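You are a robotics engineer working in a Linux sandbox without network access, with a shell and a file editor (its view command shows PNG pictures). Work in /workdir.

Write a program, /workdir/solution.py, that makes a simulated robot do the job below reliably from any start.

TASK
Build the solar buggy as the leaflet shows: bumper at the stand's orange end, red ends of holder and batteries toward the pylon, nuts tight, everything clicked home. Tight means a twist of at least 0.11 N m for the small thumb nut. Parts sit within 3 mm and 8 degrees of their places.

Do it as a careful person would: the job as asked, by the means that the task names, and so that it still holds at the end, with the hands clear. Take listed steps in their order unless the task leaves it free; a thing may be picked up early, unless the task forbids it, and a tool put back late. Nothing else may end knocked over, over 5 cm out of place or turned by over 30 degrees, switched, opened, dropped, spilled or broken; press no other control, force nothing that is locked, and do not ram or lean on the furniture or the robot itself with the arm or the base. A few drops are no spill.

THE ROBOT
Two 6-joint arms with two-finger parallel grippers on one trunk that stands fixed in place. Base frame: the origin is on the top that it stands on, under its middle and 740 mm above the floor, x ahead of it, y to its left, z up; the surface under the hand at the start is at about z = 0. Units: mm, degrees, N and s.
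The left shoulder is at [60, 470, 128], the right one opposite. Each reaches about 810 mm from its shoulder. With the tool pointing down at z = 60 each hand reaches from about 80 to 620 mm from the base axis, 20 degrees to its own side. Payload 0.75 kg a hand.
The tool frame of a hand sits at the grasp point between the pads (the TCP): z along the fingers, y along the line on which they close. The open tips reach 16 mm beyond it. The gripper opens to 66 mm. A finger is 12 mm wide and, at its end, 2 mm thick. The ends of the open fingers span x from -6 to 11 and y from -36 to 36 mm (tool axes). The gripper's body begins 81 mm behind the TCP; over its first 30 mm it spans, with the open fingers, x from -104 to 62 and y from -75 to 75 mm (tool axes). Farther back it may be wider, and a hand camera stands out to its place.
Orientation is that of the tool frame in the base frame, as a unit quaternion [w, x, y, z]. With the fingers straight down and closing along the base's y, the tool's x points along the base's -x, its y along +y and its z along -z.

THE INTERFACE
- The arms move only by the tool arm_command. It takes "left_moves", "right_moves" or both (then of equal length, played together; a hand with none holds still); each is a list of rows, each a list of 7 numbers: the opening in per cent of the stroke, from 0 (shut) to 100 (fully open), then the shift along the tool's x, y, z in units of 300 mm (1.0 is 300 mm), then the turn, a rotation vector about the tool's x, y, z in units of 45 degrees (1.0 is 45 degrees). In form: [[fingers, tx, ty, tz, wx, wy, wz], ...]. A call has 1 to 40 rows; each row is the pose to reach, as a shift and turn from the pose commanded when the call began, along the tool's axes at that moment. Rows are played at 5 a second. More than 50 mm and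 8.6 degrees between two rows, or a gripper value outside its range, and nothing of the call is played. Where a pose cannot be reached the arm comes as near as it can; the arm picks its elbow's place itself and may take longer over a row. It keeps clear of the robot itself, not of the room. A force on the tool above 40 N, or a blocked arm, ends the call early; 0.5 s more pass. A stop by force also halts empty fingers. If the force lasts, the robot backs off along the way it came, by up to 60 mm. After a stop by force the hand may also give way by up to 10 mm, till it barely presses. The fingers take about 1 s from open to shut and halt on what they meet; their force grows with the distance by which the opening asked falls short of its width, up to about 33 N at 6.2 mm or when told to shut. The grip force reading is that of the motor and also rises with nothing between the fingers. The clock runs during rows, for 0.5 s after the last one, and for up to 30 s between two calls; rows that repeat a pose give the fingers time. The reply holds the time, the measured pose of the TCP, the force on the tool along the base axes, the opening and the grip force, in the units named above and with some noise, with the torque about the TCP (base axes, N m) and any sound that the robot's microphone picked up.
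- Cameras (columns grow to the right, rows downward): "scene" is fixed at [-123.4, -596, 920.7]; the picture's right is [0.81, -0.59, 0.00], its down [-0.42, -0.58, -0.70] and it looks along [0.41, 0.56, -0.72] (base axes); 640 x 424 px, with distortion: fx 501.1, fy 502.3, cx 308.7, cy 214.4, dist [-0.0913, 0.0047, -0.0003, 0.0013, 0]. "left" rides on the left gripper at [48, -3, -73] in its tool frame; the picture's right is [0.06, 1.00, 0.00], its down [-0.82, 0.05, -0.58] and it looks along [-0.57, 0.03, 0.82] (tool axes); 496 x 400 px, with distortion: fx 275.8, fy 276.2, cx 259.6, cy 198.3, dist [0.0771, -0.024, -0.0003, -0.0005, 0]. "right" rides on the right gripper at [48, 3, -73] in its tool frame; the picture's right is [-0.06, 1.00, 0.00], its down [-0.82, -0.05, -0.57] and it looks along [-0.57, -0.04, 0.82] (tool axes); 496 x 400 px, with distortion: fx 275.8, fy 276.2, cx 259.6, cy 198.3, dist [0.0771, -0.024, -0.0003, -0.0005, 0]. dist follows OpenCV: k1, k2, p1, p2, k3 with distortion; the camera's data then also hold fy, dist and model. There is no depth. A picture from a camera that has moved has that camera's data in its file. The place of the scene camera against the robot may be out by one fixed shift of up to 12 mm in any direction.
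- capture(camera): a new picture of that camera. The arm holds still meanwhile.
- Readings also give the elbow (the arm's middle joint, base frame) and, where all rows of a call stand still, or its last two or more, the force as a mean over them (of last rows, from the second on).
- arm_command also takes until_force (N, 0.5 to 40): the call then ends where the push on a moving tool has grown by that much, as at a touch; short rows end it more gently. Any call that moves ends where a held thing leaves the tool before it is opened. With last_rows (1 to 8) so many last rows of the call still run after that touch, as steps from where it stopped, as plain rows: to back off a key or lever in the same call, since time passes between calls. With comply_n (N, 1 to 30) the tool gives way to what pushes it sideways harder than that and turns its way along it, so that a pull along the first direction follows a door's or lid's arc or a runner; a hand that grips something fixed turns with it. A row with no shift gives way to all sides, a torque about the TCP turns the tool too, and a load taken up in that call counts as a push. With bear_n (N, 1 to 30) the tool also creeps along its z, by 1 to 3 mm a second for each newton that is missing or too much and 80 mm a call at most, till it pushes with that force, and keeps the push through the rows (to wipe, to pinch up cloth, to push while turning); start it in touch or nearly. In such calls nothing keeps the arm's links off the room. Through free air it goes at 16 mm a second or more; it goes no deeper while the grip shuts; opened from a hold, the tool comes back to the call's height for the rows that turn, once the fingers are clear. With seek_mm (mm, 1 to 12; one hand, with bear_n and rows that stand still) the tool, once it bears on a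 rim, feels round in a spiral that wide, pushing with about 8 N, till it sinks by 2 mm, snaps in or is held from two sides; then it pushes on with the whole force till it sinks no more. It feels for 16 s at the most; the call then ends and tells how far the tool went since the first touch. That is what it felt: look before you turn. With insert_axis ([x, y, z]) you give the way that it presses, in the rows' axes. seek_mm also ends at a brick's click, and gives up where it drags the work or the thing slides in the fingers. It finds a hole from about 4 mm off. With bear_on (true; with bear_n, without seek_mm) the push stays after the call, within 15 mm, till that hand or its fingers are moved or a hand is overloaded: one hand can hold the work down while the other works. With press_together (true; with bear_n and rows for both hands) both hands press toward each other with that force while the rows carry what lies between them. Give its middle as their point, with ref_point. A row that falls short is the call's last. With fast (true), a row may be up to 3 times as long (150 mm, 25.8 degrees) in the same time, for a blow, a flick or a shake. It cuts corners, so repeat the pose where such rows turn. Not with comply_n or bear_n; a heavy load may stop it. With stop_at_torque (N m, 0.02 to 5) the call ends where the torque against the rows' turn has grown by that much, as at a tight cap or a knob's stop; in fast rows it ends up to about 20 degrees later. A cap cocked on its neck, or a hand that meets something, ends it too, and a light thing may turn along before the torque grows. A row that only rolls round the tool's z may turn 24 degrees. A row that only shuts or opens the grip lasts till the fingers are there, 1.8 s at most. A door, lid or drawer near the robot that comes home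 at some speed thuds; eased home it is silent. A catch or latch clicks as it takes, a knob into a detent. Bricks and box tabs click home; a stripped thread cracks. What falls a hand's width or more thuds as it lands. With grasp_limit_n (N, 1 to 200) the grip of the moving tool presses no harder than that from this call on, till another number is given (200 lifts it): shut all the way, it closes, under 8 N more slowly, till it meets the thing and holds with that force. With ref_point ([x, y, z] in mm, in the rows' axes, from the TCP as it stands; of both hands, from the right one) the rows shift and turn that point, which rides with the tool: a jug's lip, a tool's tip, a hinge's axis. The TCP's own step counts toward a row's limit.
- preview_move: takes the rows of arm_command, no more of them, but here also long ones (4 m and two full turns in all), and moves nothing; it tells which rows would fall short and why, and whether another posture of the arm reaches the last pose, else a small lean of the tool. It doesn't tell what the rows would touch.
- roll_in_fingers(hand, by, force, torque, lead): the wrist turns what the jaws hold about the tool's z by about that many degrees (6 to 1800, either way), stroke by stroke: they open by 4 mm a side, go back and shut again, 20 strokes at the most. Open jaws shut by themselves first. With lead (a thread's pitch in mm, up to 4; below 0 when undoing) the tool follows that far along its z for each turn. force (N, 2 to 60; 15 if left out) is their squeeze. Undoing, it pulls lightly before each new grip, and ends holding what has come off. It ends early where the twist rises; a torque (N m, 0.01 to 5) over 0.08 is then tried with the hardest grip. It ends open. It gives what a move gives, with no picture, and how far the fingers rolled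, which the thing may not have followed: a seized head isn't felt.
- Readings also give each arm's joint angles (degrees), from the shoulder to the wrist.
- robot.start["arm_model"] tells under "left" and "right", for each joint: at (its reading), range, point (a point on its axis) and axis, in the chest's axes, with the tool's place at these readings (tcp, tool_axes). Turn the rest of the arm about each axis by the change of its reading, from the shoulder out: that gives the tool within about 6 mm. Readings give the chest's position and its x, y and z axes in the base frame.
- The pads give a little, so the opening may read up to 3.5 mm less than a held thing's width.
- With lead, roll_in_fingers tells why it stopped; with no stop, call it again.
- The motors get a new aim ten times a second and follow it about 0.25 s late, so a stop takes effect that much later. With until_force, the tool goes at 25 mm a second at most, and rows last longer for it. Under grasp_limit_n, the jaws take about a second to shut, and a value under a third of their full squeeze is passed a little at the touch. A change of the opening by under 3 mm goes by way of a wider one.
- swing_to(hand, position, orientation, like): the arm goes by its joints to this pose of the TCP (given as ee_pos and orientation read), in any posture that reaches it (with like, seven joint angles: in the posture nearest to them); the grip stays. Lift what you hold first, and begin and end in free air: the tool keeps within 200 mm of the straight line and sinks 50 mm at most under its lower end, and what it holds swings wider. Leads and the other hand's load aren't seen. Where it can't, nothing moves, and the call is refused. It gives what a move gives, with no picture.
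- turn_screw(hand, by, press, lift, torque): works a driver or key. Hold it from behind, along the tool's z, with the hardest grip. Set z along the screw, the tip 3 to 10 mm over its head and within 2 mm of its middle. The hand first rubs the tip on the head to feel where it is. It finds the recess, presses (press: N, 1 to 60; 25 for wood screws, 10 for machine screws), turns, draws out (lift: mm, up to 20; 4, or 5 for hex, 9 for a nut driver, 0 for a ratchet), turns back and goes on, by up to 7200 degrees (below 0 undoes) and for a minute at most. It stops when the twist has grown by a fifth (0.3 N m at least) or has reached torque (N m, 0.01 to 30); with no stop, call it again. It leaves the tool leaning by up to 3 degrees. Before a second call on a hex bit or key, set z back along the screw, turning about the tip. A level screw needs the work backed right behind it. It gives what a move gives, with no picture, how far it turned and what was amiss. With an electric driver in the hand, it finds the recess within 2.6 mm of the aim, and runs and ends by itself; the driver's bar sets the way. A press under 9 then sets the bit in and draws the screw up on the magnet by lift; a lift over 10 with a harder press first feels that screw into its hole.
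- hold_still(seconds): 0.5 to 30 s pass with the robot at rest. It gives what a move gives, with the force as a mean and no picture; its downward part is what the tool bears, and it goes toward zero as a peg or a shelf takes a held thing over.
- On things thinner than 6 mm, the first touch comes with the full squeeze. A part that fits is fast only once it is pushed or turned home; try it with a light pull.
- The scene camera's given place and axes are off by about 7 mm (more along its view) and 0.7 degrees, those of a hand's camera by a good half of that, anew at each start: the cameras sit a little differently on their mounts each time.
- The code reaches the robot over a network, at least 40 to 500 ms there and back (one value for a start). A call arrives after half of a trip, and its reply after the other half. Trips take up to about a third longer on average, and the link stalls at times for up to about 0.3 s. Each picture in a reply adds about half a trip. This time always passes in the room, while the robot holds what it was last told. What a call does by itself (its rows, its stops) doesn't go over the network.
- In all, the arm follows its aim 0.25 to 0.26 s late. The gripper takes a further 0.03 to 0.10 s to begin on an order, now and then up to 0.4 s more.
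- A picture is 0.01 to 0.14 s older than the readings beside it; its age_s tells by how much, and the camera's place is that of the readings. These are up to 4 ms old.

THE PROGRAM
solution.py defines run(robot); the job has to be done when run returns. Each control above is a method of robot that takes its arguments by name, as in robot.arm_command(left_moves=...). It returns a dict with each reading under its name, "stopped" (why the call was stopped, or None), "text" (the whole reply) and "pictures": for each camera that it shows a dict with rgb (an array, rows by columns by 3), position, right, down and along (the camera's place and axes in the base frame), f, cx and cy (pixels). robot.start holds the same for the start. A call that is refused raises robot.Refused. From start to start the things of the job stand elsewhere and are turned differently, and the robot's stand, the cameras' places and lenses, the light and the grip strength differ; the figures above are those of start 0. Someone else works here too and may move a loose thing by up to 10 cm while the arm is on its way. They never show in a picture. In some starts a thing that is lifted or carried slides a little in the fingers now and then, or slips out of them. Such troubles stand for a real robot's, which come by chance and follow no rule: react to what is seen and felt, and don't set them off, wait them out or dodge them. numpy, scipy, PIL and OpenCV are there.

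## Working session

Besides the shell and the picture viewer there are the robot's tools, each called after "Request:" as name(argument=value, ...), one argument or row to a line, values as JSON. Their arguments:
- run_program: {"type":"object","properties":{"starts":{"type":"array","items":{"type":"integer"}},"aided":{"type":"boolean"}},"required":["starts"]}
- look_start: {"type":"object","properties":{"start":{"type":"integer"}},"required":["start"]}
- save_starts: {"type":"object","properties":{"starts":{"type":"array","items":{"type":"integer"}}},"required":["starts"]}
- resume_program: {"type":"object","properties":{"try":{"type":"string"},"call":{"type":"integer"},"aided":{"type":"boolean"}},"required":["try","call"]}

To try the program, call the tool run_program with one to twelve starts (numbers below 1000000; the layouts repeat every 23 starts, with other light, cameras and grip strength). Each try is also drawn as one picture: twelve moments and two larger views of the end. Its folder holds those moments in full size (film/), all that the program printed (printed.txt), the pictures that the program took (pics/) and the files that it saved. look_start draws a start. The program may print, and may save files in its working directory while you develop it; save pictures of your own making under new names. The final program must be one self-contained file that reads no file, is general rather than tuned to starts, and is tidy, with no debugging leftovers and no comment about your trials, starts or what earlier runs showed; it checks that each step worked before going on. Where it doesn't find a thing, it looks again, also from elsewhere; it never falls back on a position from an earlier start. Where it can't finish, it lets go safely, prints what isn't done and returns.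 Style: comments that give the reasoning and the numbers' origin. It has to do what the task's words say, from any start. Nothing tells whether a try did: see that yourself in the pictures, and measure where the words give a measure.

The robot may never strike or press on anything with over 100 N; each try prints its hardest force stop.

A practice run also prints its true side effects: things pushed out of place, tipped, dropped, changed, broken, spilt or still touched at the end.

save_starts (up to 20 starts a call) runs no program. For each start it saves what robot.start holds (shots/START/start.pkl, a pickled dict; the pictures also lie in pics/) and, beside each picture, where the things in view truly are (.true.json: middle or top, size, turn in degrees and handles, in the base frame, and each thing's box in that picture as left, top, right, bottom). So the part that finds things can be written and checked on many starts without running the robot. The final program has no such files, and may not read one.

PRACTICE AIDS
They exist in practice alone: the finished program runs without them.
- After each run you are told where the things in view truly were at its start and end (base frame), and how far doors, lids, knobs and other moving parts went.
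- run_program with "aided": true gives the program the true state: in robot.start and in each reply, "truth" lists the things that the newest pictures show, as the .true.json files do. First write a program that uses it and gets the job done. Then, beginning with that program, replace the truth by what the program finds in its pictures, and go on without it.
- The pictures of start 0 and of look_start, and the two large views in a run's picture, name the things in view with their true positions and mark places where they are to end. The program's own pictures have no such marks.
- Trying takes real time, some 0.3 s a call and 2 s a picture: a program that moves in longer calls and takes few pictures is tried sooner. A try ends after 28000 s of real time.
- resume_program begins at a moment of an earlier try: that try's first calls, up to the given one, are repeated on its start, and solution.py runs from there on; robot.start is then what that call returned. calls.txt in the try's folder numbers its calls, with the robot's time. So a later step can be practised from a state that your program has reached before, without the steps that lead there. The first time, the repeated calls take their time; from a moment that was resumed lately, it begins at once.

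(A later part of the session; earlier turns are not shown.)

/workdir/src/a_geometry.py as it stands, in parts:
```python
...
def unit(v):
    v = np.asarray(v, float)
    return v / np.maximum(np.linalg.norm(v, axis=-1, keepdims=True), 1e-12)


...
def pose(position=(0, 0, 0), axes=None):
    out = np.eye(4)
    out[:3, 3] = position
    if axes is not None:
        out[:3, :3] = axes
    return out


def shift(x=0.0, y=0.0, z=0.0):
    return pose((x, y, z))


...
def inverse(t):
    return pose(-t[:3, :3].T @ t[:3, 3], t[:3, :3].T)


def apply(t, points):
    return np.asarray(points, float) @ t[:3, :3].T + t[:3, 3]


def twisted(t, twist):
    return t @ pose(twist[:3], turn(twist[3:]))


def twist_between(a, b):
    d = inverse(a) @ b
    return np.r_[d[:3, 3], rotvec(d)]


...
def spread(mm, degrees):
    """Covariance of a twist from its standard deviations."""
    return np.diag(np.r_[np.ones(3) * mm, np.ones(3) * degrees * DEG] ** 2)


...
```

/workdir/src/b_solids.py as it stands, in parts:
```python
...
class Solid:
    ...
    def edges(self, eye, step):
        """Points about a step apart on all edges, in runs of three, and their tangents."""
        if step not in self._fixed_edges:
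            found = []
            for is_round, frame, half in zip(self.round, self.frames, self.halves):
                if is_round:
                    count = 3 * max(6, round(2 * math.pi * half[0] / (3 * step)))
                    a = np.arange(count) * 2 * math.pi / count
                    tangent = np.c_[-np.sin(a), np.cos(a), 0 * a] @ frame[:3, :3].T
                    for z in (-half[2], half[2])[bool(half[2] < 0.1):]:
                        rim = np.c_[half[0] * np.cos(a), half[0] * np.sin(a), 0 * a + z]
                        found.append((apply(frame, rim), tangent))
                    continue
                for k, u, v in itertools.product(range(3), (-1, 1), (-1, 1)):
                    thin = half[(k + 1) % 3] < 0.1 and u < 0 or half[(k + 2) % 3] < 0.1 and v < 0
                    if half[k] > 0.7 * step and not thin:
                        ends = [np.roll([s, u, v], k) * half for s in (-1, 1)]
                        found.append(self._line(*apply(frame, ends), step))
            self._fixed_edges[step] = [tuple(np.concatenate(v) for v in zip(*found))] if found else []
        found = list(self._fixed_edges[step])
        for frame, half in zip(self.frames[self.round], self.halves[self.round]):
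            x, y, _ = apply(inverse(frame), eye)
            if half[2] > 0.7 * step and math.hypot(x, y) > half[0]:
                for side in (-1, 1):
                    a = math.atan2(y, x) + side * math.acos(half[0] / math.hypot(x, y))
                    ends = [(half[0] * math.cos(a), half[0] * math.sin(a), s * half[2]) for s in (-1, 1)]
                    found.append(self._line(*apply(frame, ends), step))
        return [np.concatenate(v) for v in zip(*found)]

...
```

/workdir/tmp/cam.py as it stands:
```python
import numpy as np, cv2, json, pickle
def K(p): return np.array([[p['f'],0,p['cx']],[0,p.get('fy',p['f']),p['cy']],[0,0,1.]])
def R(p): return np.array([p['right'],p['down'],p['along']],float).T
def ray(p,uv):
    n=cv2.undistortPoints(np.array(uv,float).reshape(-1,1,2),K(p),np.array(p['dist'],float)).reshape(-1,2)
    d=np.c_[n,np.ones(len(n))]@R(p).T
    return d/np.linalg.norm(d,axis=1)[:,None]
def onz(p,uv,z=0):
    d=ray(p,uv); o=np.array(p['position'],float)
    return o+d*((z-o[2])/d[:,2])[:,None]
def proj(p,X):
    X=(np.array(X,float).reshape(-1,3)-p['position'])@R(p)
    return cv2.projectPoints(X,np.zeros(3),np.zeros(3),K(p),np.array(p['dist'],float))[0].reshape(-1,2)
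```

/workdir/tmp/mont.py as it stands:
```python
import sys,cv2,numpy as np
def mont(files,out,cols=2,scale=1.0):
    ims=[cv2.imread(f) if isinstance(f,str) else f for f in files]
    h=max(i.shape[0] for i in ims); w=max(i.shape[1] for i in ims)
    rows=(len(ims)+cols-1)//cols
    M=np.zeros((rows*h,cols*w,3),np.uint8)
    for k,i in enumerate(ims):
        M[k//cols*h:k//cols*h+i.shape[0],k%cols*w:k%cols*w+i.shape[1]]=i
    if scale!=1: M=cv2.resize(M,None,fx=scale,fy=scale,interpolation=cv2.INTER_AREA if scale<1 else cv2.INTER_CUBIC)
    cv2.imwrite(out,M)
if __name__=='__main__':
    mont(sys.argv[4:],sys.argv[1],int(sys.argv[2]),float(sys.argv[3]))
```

View /workdir/tmp/m.png

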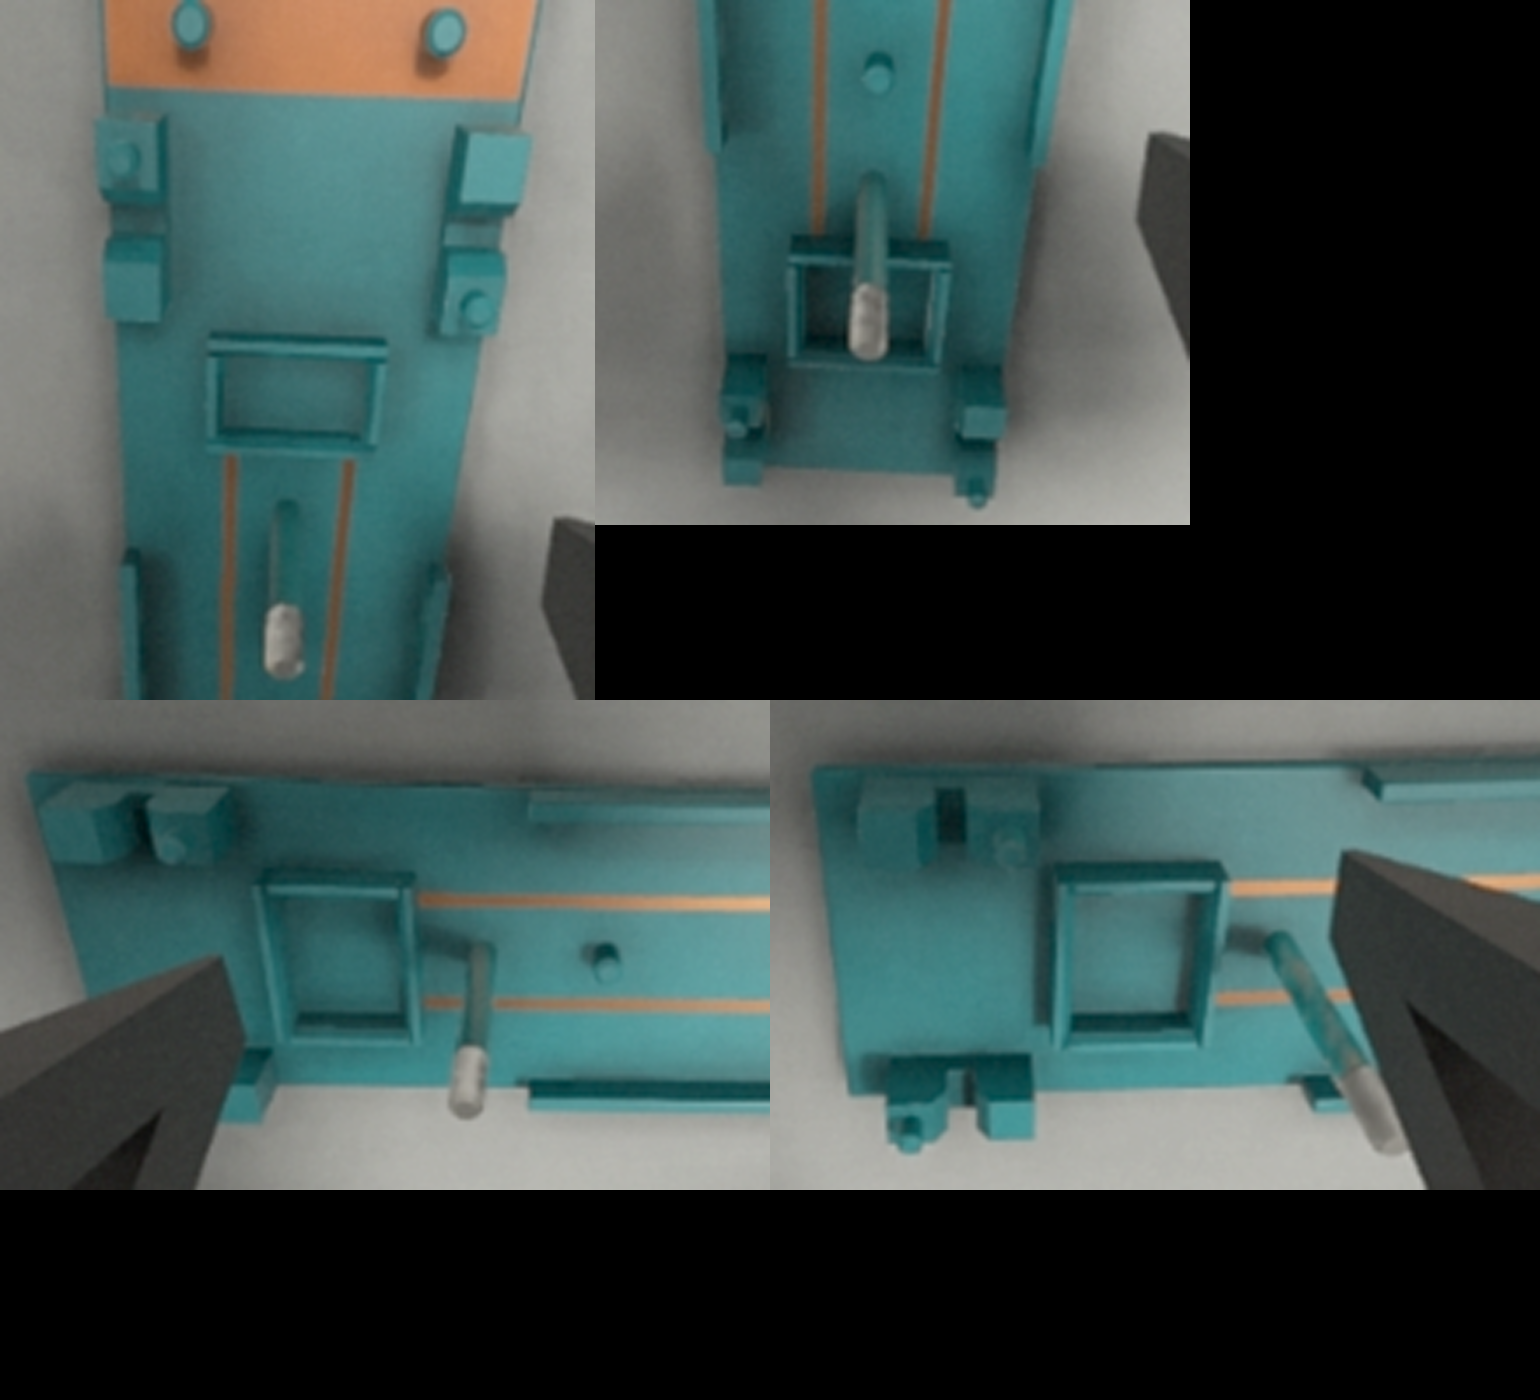

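```bash
cd /workdir/src; cat > d_vision.py <<'E'


# -------------------------------------------------------------------- vision
# A thing is located by laying the edges of its solid on the edges in a hand
# camera's picture. All results are relative to that camera, so they don't
# suffer from the arm's own errors.


def finger_corners(gap, side):
    """A finger is a wedge; rows of FINGER give (z, x from, x to, thickness) in the tool frame."""
    return np.array([(x, side * (gap / 2 + y), z) for z, x0, x1, thick in FINGER
                     for x in (x0, x1) for y in (0, thick)])


class View:
    """One picture, white balanced, with the fingers masked out."""

    def __init__(self, picture, gains, tool_in_camera, gap):
        self.focal = np.array([picture["f"], picture.get("fy", picture["f"])])
        self.centre = np.array([picture["cx"], picture["cy"]])
        self.lens = np.array(picture.get("dist", [0] * 5), float)
        rgb = picture["rgb"].astype(np.float32) * np.float32(gains)
        self.free = np.ones(rgb.shape[:2], np.uint8)
        for side in (-1, 1):
            corners = self.pixels(apply(tool_in_camera, finger_corners(gap, side)))
            cv2.fillConvexPoly(self.free, cv2.convexHull(corners.round().astype(np.int32)), 0)
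        self.free = cv2.erode(self.free, np.ones((7, 7), np.uint8), borderValue=0)
        features = rgb @ TO_FEATURES.T
        few = features[::4, ::4][self.free[::4, ::4] > 0]
        grey = np.hypot(few[:, 1], few[:, 2]) < 0.1 * few[:, 0]
        level = np.percentile(few[grey, 0] if grey.sum() > 100 else few[:, 0], 75)
        self.features = features * np.float32(PAINTS["table"][0] / level)
        self._slopes = {}

    def pixels(self, points):
        flat = points[..., :2] / np.maximum(points[..., 2:], 1.0)
        x, y = flat[..., 0], flat[..., 1]
        k1, k2, p1, p2, _ = self.lens
        r2 = np.minimum(x * x + y * y, 2.0)
        bent = flat * (1 + k1 * r2 + k2 * r2 * r2)[..., None]
        bent += np.stack([2 * p1 * x * y + p2 * (r2 + 2 * x * x), p1 * (r2 + 2 * y * y) + 2 * p2 * x * y], -1)
        return bent * self.focal + self.centre

    def rays(self, pixels):
        flat = (np.reshape(pixels, (-1, 1, 2)) - self.centre) / self.focal
        flat = cv2.undistortPoints(flat.astype(float), np.eye(3), self.lens)[:, 0]
        return unit(np.c_[flat, np.ones(len(flat))])

    @staticmethod
    def read(image, pixels, method=cv2.INTER_LINEAR):
        grid = np.float32(pixels).reshape(len(pixels), -1, 2)
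        if not grid.size:
            return np.zeros(pixels.shape[:-1] + image.shape[2:], image.dtype)
        return cv2.remap(image, grid, None, method).reshape(pixels.shape[:-1] + image.shape[2:])

    def is_free(self, pixels):
        return self.read(self.free, pixels, cv2.INTER_NEAREST) > 0

    def slopes(self, blur):
        """Gradients of the features to the right and downward, per pixel."""
        if blur not in self._slopes:
            smooth = cv2.GaussianBlur(self.features, (0, 0), blur)
            self._slopes[blur] = [cv2.Scharr(smooth, -1, *d, scale=1 / 32) * self.free[..., None]
                                  for d in ((1, 0), (0, 1))]
        return self._slopes[blur]


def cast(scene, rays):
    """First hits of the camera's rays on a list of (solid, pose in the camera)."""
    depth = np.full(len(rays), np.inf)
    paint, normal, owner = np.zeros(len(rays), int), np.zeros((len(rays), 3)), np.full(len(rays), -1)
    for k, (solid, t) in enumerate(scene):
        middle = apply(t, solid.middle)
        near = np.flatnonzero((rays @ middle) ** 2 >= middle @ middle - solid.radius ** 2)
        if len(near):
            d, p, n = solid.cast(inverse(t)[:3, 3], rays[near] @ t[:3, :3])
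            closer = d < depth[near]
            near = near[closer]
            depth[near], paint[near], normal[near], owner[near] = d[closer], p[closer], n[closer] @ t[:3, :3].T, k
    return depth, paint, normal, owner


class Outline:
    """Short runs of edge that should show in a picture, and the step in colour across each."""

    def __init__(self, view, points, tangents, contrast, t):
        self.view, self.points, self.tangents, self.contrast = view, points, tangents, contrast
        self.place(t)

    def place(self, t):
        seen = apply(t, self.points)
        self.pixels = self.view.pixels(seen)
        along = self.view.pixels(seen + 0.1 * self.tangents @ t[:3, :3].T) - self.pixels
        self.normals = unit(along[..., ::-1] * [-1, 1])

    @classmethod
    def of(cls, view, solid, t, others=(), spacing=3.0):
        eye = inverse(t)[:3, 3]
        distance = max(np.linalg.norm(solid.middle - eye) - 0.3 * solid.radius, 60)
        step = 2 ** (round(2 * math.log2(spacing * distance / view.focal[0])) / 2)
        points, tangents = (v.reshape(-1, 3, 3) for v in solid.edges(eye, step))
        out = cls(view, points, tangents, np.zeros((len(points), 3)), t)
        sight = unit(points[:, 1] - eye)
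        out.keep(view.is_free(out.pixels).all(1) & (apply(t, points[:, 1])[:, 2] > 20)
                 & (np.abs((sight * tangents[:, 1]).sum(1)) < 0.97))
        if not len(out.points):
            return out
        # Two rays just beside each run tell whether it is hidden and what lies on its sides.
        sides = out.pixels[:, 1, None] + out.normals[:, 1, None] * np.array([[-0.6], [0.6]])
        depth, paint, normal, owner = (v.reshape(len(sides), 2, -1)
                                       for v in cast([(solid, t), *others], view.rays(sides)))
        own = np.linalg.norm(out.points[:, 1] - eye, axis=1)
        behind = (depth[..., 0] - own[:, None]) / (own[:, None] / view.focal[0])
        visible = (behind.min(1) > -3) & ((np.abs(behind) < 12) & (owner[..., 0] == 0)).any(1)
        differs = (paint[:, 0, 0] != paint[:, 1, 0]) | ((normal[:, 0] * normal[:, 1]).sum(1) < 0.8)
        out.contrast = PAINT_FEATURES[paint[:, 1, 0]] - PAINT_FEATURES[paint[:, 0, 0]]
        out.keep(visible & (differs | (behind.max(1) > 12)))
        return out

    def keep(self, chosen):
        for name in ("points", "tangents", "contrast", "pixels", "normals"):
            setattr(self, name, getattr(self, name)[chosen])

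    def response(self, offsets, blur):
        """How well the picture's gradient answers each run when moved by (run, offset, 2) pixels."""
        where = self.pixels[:, :, None] + offsets[:, None]
        slope = sum((self.view.read(image, where) * np.float32(self.normals[:, :, None, k, None])).mean(1)
                    for k, image in enumerate(self.view.slopes(blur)))
        colour = np.linalg.norm(self.contrast[:, 1:], axis=1)[:, None]
        hue_step = (slope[..., 1:] * self.contrast[:, None, 1:]).sum(2) / np.maximum(colour, 1)
        # Shading can turn round all but the large steps in brightness.
        light = np.where(np.abs(self.contrast[:, :1]) > 75, slope[..., 0] * np.sign(self.contrast[:, :1]),
                         np.abs(slope[..., 0]))
        coloured = hue_step + np.minimum(0.5 * np.abs(slope[..., 0]), np.maximum(hue_step, 0))
        return np.maximum(np.where(colour > 25, coloured, light), 0)

    def weights(self):
        """Edges between different paints show in any light; creases may not."""
        return np.where(np.abs(self.contrast).max(1) > 25, 1.0, 0.45)

    def best_shift(self, reach):
        """The shift of the whole outline, in pixels, that lays it on most edges; and its score."""
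        grid = np.linspace(-1, 1, 2 * max(1, math.ceil(reach / 1.7)) + 1) * reach
        offsets = np.stack(np.meshgrid(grid, grid), -1).reshape(-1, 2)
        offsets = offsets[np.linalg.norm(offsets, axis=1) <= 1.1 * reach]
        answer = self.response(np.broadcast_to(offsets, (len(self.points),) + offsets.shape), 1.2)
        score = self.weights() @ (answer / (answer + 3)) / self.weights().sum()
        score -= 0.02 * (offsets ** 2).sum(1) / reach ** 2
        return offsets[score.argmax()], score.max()

    def candidates(self, reach):
        """Edges found along each run's normal: offsets in pixels and strengths from 0 to 1."""
        steps = np.arange(-reach, reach + 0.1, 0.5)
        answer = self.response(self.normals[:, 1, None] * steps[:, None], 0.6)
        before, middle, after = answer[:, :-2], answer[:, 1:-1], answer[:, 2:]
        peak = (middle > before) & (middle >= after)
        offsets = steps[1:-1] + 0.25 * (before - after) / np.minimum(before - 2 * middle + after, -1e-6) * peak
        strength = middle ** 2 / (middle ** 2 + 6) * (middle / (answer.max(1, keepdims=True) + 1e-6)) ** 0.5
        return offsets, strength * peak

    def jacobian(self, t):
        """Pixels along each run's normal per twist of the thing."""
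        point = self.points[:, 1]
        seen = apply(t, point)
        scaled = self.normals[:, 1] * self.view.focal / seen[:, 2:]
        push = np.c_[scaled, -(scaled * seen[:, :2]).sum(1) / seen[:, 2]] @ t[:3, :3]
        return np.c_[push, np.cross(point, push)]


class Fit:
    """A pose in the camera, what the picture alone knows of it, and how well it fits (0 to 1)."""

    def __init__(self, t, information=np.zeros((6, 6)), quality=0.0, runs=0):
        self.pose, self.information, self.quality, self.runs = t, information, quality, runs


def align(outline, t, prior, covariance, widths):
    """Weighted least squares onto the nearest edges, with a capture width that shrinks."""
    stiffness = np.linalg.inv(covariance)
    outline.place(t)
    offsets, strength = outline.candidates(2 * widths[0] + 1)
    start = outline.pixels[:, 1], outline.normals[:, 1]
    for width in widths:
        miss = offsets - ((outline.pixels[:, 1] - start[0]) * start[1]).sum(1)[:, None]
        near = strength * np.exp(-0.5 * (miss / width) ** 2)
        total = near.sum(1)
        weight = outline.weights() * total / (total + 0.25)
        # Errors along one edge go together, so many runs count for less than their number.
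        weight /= 0.5 ** 2 * max(1.0, weight.sum() / 40)
        rows = outline.jacobian(t)
        information = rows.T * weight @ rows
        pull = rows.T @ (weight * (near * miss).sum(1) / (total + 1e-9))
        t = twisted(t, np.linalg.solve(information + stiffness, pull + stiffness @ twist_between(t, prior)))
        outline.place(t)
    quality = outline.weights() @ near.max(1) / outline.weights().sum()
    return Fit(t, information, quality, len(near))


def fit(view, solid, guess, covariance, reach=6.0, others=(), prior=None):
    """Locates a solid whose picture lies within reach pixels of the guess."""
    t, prior = guess, guess if prior is None else prior
    if reach > 2:
        outline = Outline.of(view, solid, t, others, 3.0)
        outline.keep(slice(None, None, 1 + len(outline.points) // 150))
        if len(outline.points) < 5:
            return Fit(guess)
        wanted = outline.normals[:, 1] @ outline.best_shift(reach)[0]
        rows = outline.jacobian(t)
        t = twisted(t, np.linalg.solve(rows.T @ rows / len(rows) * 8 + np.linalg.inv(covariance),
                                       rows.T @ wanted / len(rows) * 8))
    for widths in ((2.5, 2.5, 2, 2, 1.5, 1.5), (1.3, 1.1, 1, 0.9, 0.9)):
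        outline = Outline.of(view, solid, t, others, 3.0 if widths[0] > 2 else 2.0)
        if len(outline.points) < 5:
            return Fit(guess)
        found = align(outline, t, prior, covariance, widths)
        t = found.pose
    return found
E
cd ../tmp; cat > fing.py <<'E'
import pickle,cv2,numpy as np
from scipy.optimize import least_squares
from cam import *
from kin import pose as rpose
# finger silhouettes -> points, in tool frame by nominal mount
def mount(p,r,h):
    pos,Rm=rpose(r,h); return Rm.T@R(p), Rm.T@(np.array(p['position'])-pos)
if __name__=='__main__':
    for h in ('left','right'):
        M=[mount(s['pictures'][h],s,h) for s in (pickle.load(open(f'../shots/{k}/start.pkl','rb')) for k in range(20))]
        print(h,np.mean([m[0] for m in M],0).T.round(4),np.mean([m[1] for m in M],0).round(2),np.std([m[1] for m in M],0).round(2),np.std([m[0] for m in M],0).max())
    for k in range(20):
        s=pickle.load(open(f'../shots/{k}/start.pkl','rb')); p=s['pictures']['right']; print([p[x] for x in ('f','fy','cx','cy')],p['dist'][:2],end='; ')
    ims=[]
    for k in range(10):
        s=pickle.load(open(f'../shots/{k}/start.pkl','rb'))
        for h in ('left','right'):
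            i=s['pictures'][h]['rgb'][120:210,110:410,::-1]; ims.append((255*(i/255.)**0.6).astype(np.uint8))
    from mont import mont
    mont(ims,'m.png',4,1.2)
E
python3 fing.py
```

```text
left [[ 5.980e-02  9.982e-01 -4.000e-04]
 [-8.168e-01  4.870e-02 -5.748e-01]
 [-5.738e-01  3.470e-02  8.183e-01]] [ 47.64  -2.85 -74.74] [0.43 0.26 0.64] 0.001283251793294597
right [[-6.020e-02  9.982e-01  2.000e-04]
 [-8.170e-01 -4.920e-02 -5.745e-01]
 [-5.735e-01 -3.480e-02  8.185e-01]] [ 47.75   2.82 -73.24] [0.31 0.36 0.14] 0.0013088304841563495
[275.8, 276.2, 259.6, 198.3] [ 0.0771 -0.024 ]; [275.8, 276.2, 259.6, 198.3] [ 0.0771 -0.024 ]; [275.8, 276.2, 259.6, 198.3] [ 0.0771 -0.024 ]; [275.8, 276.2, 259.6, 198.3] [ 0.0771 -0.024 ]; [275.8, 276.2, 259.6, 198.3] [ 0.0771 -0.024 ]; [275.8, 276.2, 259.6, 198.3] [ 0.0771 -0.024 ]; [275.8, 276.2, 259.6, 198.3] [ 0.0771 -0.024 ]; [275.8, 276.2, 259.6, 198.3] [ 0.0771 -0.024 ]; [275.8, 276.2, 259.6, 198.3] [ 0.0771 -0.024 ]; [275.8, 276.2, 259.6, 198.3] [ 0.0771 -0.024 ]; [275.8, 276.2, 259.6, 198.3] [ 0.0771 -0.024 ]; [275.8, 276.2, 259.6, 198.3] [ 0.0771 -0.024 ]; [275.8, 276.2, 259.6, 198.3] [ 0.0771 -0.024 ]; [275.8, 276.2, 259.6, 198.3] [ 0.0771 -0.024 ]; [275.8, 276.2, 259.6, 198.3] [ 0.0771 -0.024 ]; [275.8, 276.2, 259.6, 198.3] [ 0.0771 -0.024 ]; [275.8, 276.2, 259.6, 198.3] [ 0.0771 -0.024 ]; [275.8, 276.2, 259.6, 198.3] [ 0.0771 -0.024 ]; [275.8, 276.2, 259.6, 198.3] [ 0.0771 -0.024 ]; [275.8, 276.2, 259.6, 198.3] [ 0.0771 -0.024 ]; 
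```

View /workdir/tmp/m.png

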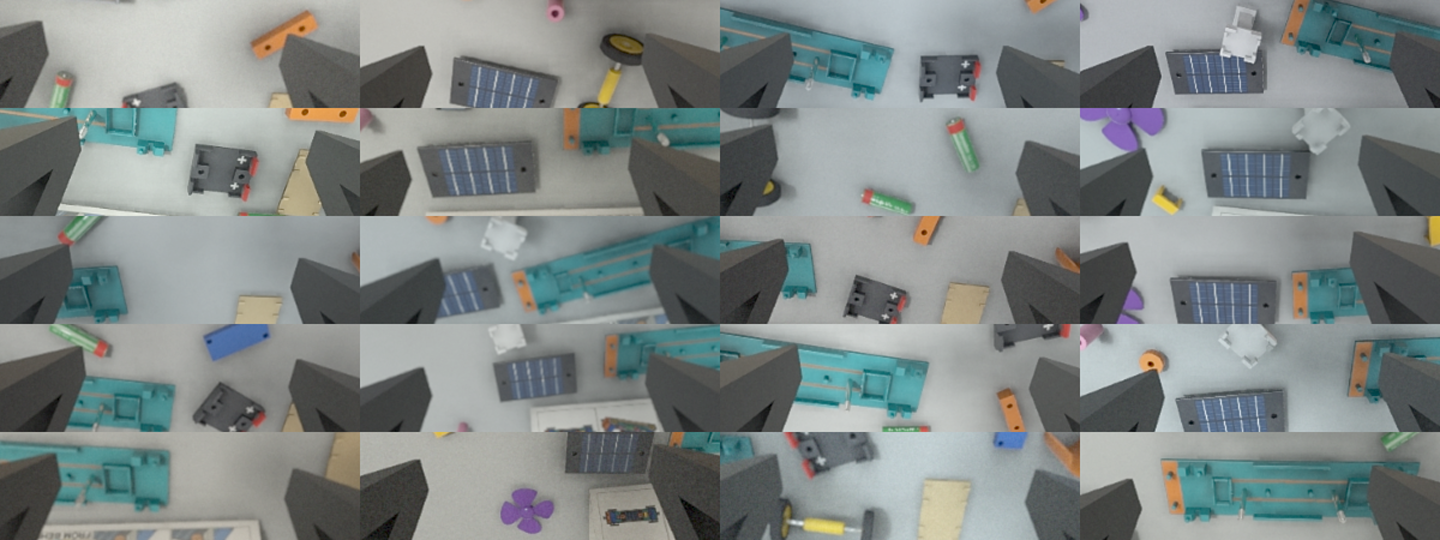

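```bash
cd /workdir/tmp; cat > core.py <<'E'
# loads the source parts into one namespace for offline work
import glob,os,pickle,sys,json,time
_here=os.path.dirname(os.path.abspath(__file__))
for _f in sorted(glob.glob(_here+'/../src/[a-y]_*.py')):
    exec(compile(open(_f).read(),_f,'exec'))
np.set_printoptions(precision=2,suppress=True,linewidth=200)
from mont import mont
def rgbof(view):
    return np.clip(view.features@np.linalg.inv(TO_FEATURES).T,0,255).astype(np.uint8)
def draw(view,items,S=3,pad=15,roi=None,size=None,text=None):
    """items: list of Outline or (solid,t,others)"""
    ol=[o if isinstance(o,Outline) else Outline.of(view,o[0],o[1],o[2] if len(o)>2 else (),2.0) for o in items]
    im=rgbof(view)[:,:,::-1]
    if roi is None:
        px=np.concatenate([o.pixels.reshape(-1,2) for o in ol[:1]]+[np.zeros((0,2))])
        if not len(px): px=np.array([[0,0],[495,399]])
        lo=np.maximum(px.min(0)-pad,0).astype(int);hi=np.minimum(px.max(0)+pad,[496,400]).astype(int)
    else: lo,hi=np.array(roi[:2]),np.array(roi[2:])
    if size: S=size/max(hi-lo)
    im=cv2.resize(np.ascontiguousarray(im[lo[1]:hi[1],lo[0]:hi[0]]),None,fx=S,fy=S,interpolation=cv2.INTER_CUBIC)
    for k,o in enumerate(ol):
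        for p in o.pixels.reshape(-1,2):
            q=((p-lo+0.5)*S-0.5).round().astype(int)
            cv2.rectangle(im,(q[0],q[1]),(q[0]+int(S>2.5),q[1]+int(S>2.5)),[(255,0,255),(0,255,255),(0,255,0),(255,255,0)][k%4],-1)
    if text: cv2.putText(im,text,(3,12),0,0.42,(0,0,255),1)
    return im
def campose(p): 
    return pose(p['position'],Rotation.from_matrix(np.array([p['right'],p['down'],p['along']],float).T).as_matrix())
E
cat > fing2.py <<'E'
from core import *
import core
core.FINGER=[(16,-5,5,1),(15,-5,5,1)]
def nominal(h):
    s=1 if h=='left' else -1
    return pose([47.7,-2.85*s,-73.2],Rotation.from_matrix(np.array([[0.06*s,0.9982,0],[-0.8169,0.049*s,-0.5746],[-0.5736,0.0347*s,0.8184]]).T).as_matrix())
def wire(v,gap):
    xa,xc,zt,t0,kx,ky,kx2,ky2,g0=v
    P=[];T=[]
    for s in (-1,1):
        y=gap/2+g0
        segs=[((xa+kx*35,y+t0+ky*35,zt-35),(xa+kx,y+t0+ky,zt-1),10),((xa-1,y,zt),(xc+1,y,zt),3),((xc-kx2*2,y+ky2*2,zt-2),(xc-kx2*45,y+ky2*45,zt-45),14)]
        for a,b,n in segs:
            a=np.array(a)*[1,s,1];b=np.array(b)*[1,s,1]
            u=(np.arange(3*n)+.5)/(3*n); P.append(a+u[:,None]*(b-a)); T.append(np.tile(unit(b-a)*s,(3*n,1)))
    return np.concatenate(P).reshape(-1,3,3),np.concatenate(T).reshape(-1,3,3)
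groups={}
for k in range(20):
    s=pickle.load(open(f'../shots/{k}/start.pkl','rb'))
    for h in ('left','right'): groups[k,h]=[(s['pictures'][h],66.)]
for k in (0,6):
    m,log=pickle.load(open(f'../runs/006_start{k}/log.pkl','rb'))
    groups[k,'right']+=[(log[i][2]['pictures']['right'],g) for i,g in enumerate((66,50,33,17))]
v=np.array([5,-5,16,1,.35,.27,.35,.03,0.])
views={g:[(View(p,[1,1,1],shift(0,1000,100),gap),gap) for p,gap in ps] for g,ps in groups.items()}
T={g:inverse(nominal(g[1])) for g in groups}
def mk(view,gap,t,v):
    P,Tn=wire(v,gap); o=Outline(view,P,Tn,np.tile([[100.,0,0]],(len(P),1))*SG,t); return o
o=Outline(views[0,'left'][0][0],*wire(v,66),np.zeros((54,3)),T[0,'left']); 
SG=1 if o.normals[12,1,0]>0 else -1
print(SG)
C=spread(3,0.3)
for g in groups:
    view,gap=views[g][0];t=T[g]
    best=None
    for dz in (-6,-3,0,3,6):
        tt=shift(0,0,dz)@t; o=mk(view,gap,tt,v); o.keep(np.r_[5:17,32:44]); sh,sc=o.best_shift(22)
        if best is None or sc>best[0]: best=(sc,shift(*(sh*100/276),0)@tt)
    T[g]=best[1]
for it,wd in enumerate((5,5,4,3,3,2,2,1.5,1.5,1,1,1,1)):
    G=list(groups);n=len(v)+6*len(G);H=np.zeros((n,n));b=np.zeros(n);res=[]
    for gi,g in enumerate(G):
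        idx=np.r_[:len(v),len(v)+6*gi+np.arange(6)]
        for view,gap in views[g]:
            o=mk(view,gap,T[g],v); off,st=o.candidates(2*wd+1)
            near=st*np.exp(-.5*(off/wd)**2);tot=near.sum(1);w=tot/(tot+.25)*view.is_free(o.pixels[:,1]);r=(near*off).sum(1)/(tot+1e-9)
            Js=np.array([((mk(view,gap,T[g],v+np.eye(len(v))[i]*1e-3).pixels[:,1]-o.pixels[:,1])*o.normals[:,1]).sum(1)/1e-3 for i in range(len(v))]).T
            Jm=np.c_[Js,o.jacobian(T[g])];H[np.ix_(idx,idx)]+=Jm.T*w@Jm;b[idx]+=Jm.T@(w*r);res+=list(r[w>.5])
        S=np.linalg.inv(C);i6=idx[-6:];H[np.ix_(i6,i6)]+=S;b[i6]+=S@twist_between(T[g],inverse(nominal(g[1])))
    H[:len(v),:len(v)]+=np.diag([.5,.5,.5,2,100,100,100,100,2])
    d=np.linalg.solve(H,b);v=v+d[:len(v)]
    for gi,g in enumerate(G):T[g]=twisted(T[g],d[len(v)+6*gi:][:6])
    if it%4==0:print(wd,v.round(3),np.std(res),len(res))
E=np.array([twist_between(nominal(g[1]),inverse(T[g])) for g in G]);E[:,3:]/=DEG;print(E.mean(0),E.std(0),abs(E).max(0))
np.set_printoptions(precision=3);print(v)
print({g:inverse(T[g]) for g in [(0,'left'),(0,'right')]})
pickle.dump(T,open('mounts.pkl','wb'))
mont([draw(vw,[mk(vw,gap,T[g],v)],1.6,roi=(80,110,440,300)) for g,i in (((0,'right'),1),((0,'right'),3),((6,'right'),4),((4,'right'),0),((9,'left'),0),((7,'left'),0)) for vw,gap in [views[g][i]]],'m.png',3)
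E
python3 fing2.py
```

```text
1
5 [ 4.67 -3.96 19.51  4.89  0.36  0.03  0.3   0.04  0.86] 2.7774788497864895 2325
3 [ 6.05 -3.32 17.95  4.08  0.24  0.3   0.35  0.09  0.13] 0.6649194656739473 2484
1.5 [ 6.81 -3.07 17.4   2.19  0.2   0.42  0.36  0.1  -0.02] 0.29310272273826543 2437
1 [ 6.88 -3.07 17.37  1.94  0.2   0.43  0.36  0.1  -0.02] 0.22018957829555189 2410
[ 0.32 -0.09 -0.03 -0.    0.02  0.05] [3.03 2.24 4.71 0.12 0.11 0.32] [ 6.86  5.32 10.34  0.29  0.26  1.07]
[ 6.882 -3.066 17.37   1.94   0.201  0.431  0.36   0.1   -0.018]
{(0, 'left'): array([[  0.056,  -0.818,  -0.573,  44.071],
       [  0.998,   0.044,   0.035,   1.192],
       [ -0.003,  -0.574,   0.819, -66.974],
       [  0.   ,   0.   ,   0.   ,   1.   ]]), (0, 'right'): array([[ -0.06 ,  -0.818,  -0.572,  50.45 ],
       [  0.998,  -0.048,  -0.037,   4.792],
       [  0.003,  -0.574,   0.819, -73.295],
       [  0.   ,   0.   ,   0.   ,   1.   ]])}
```

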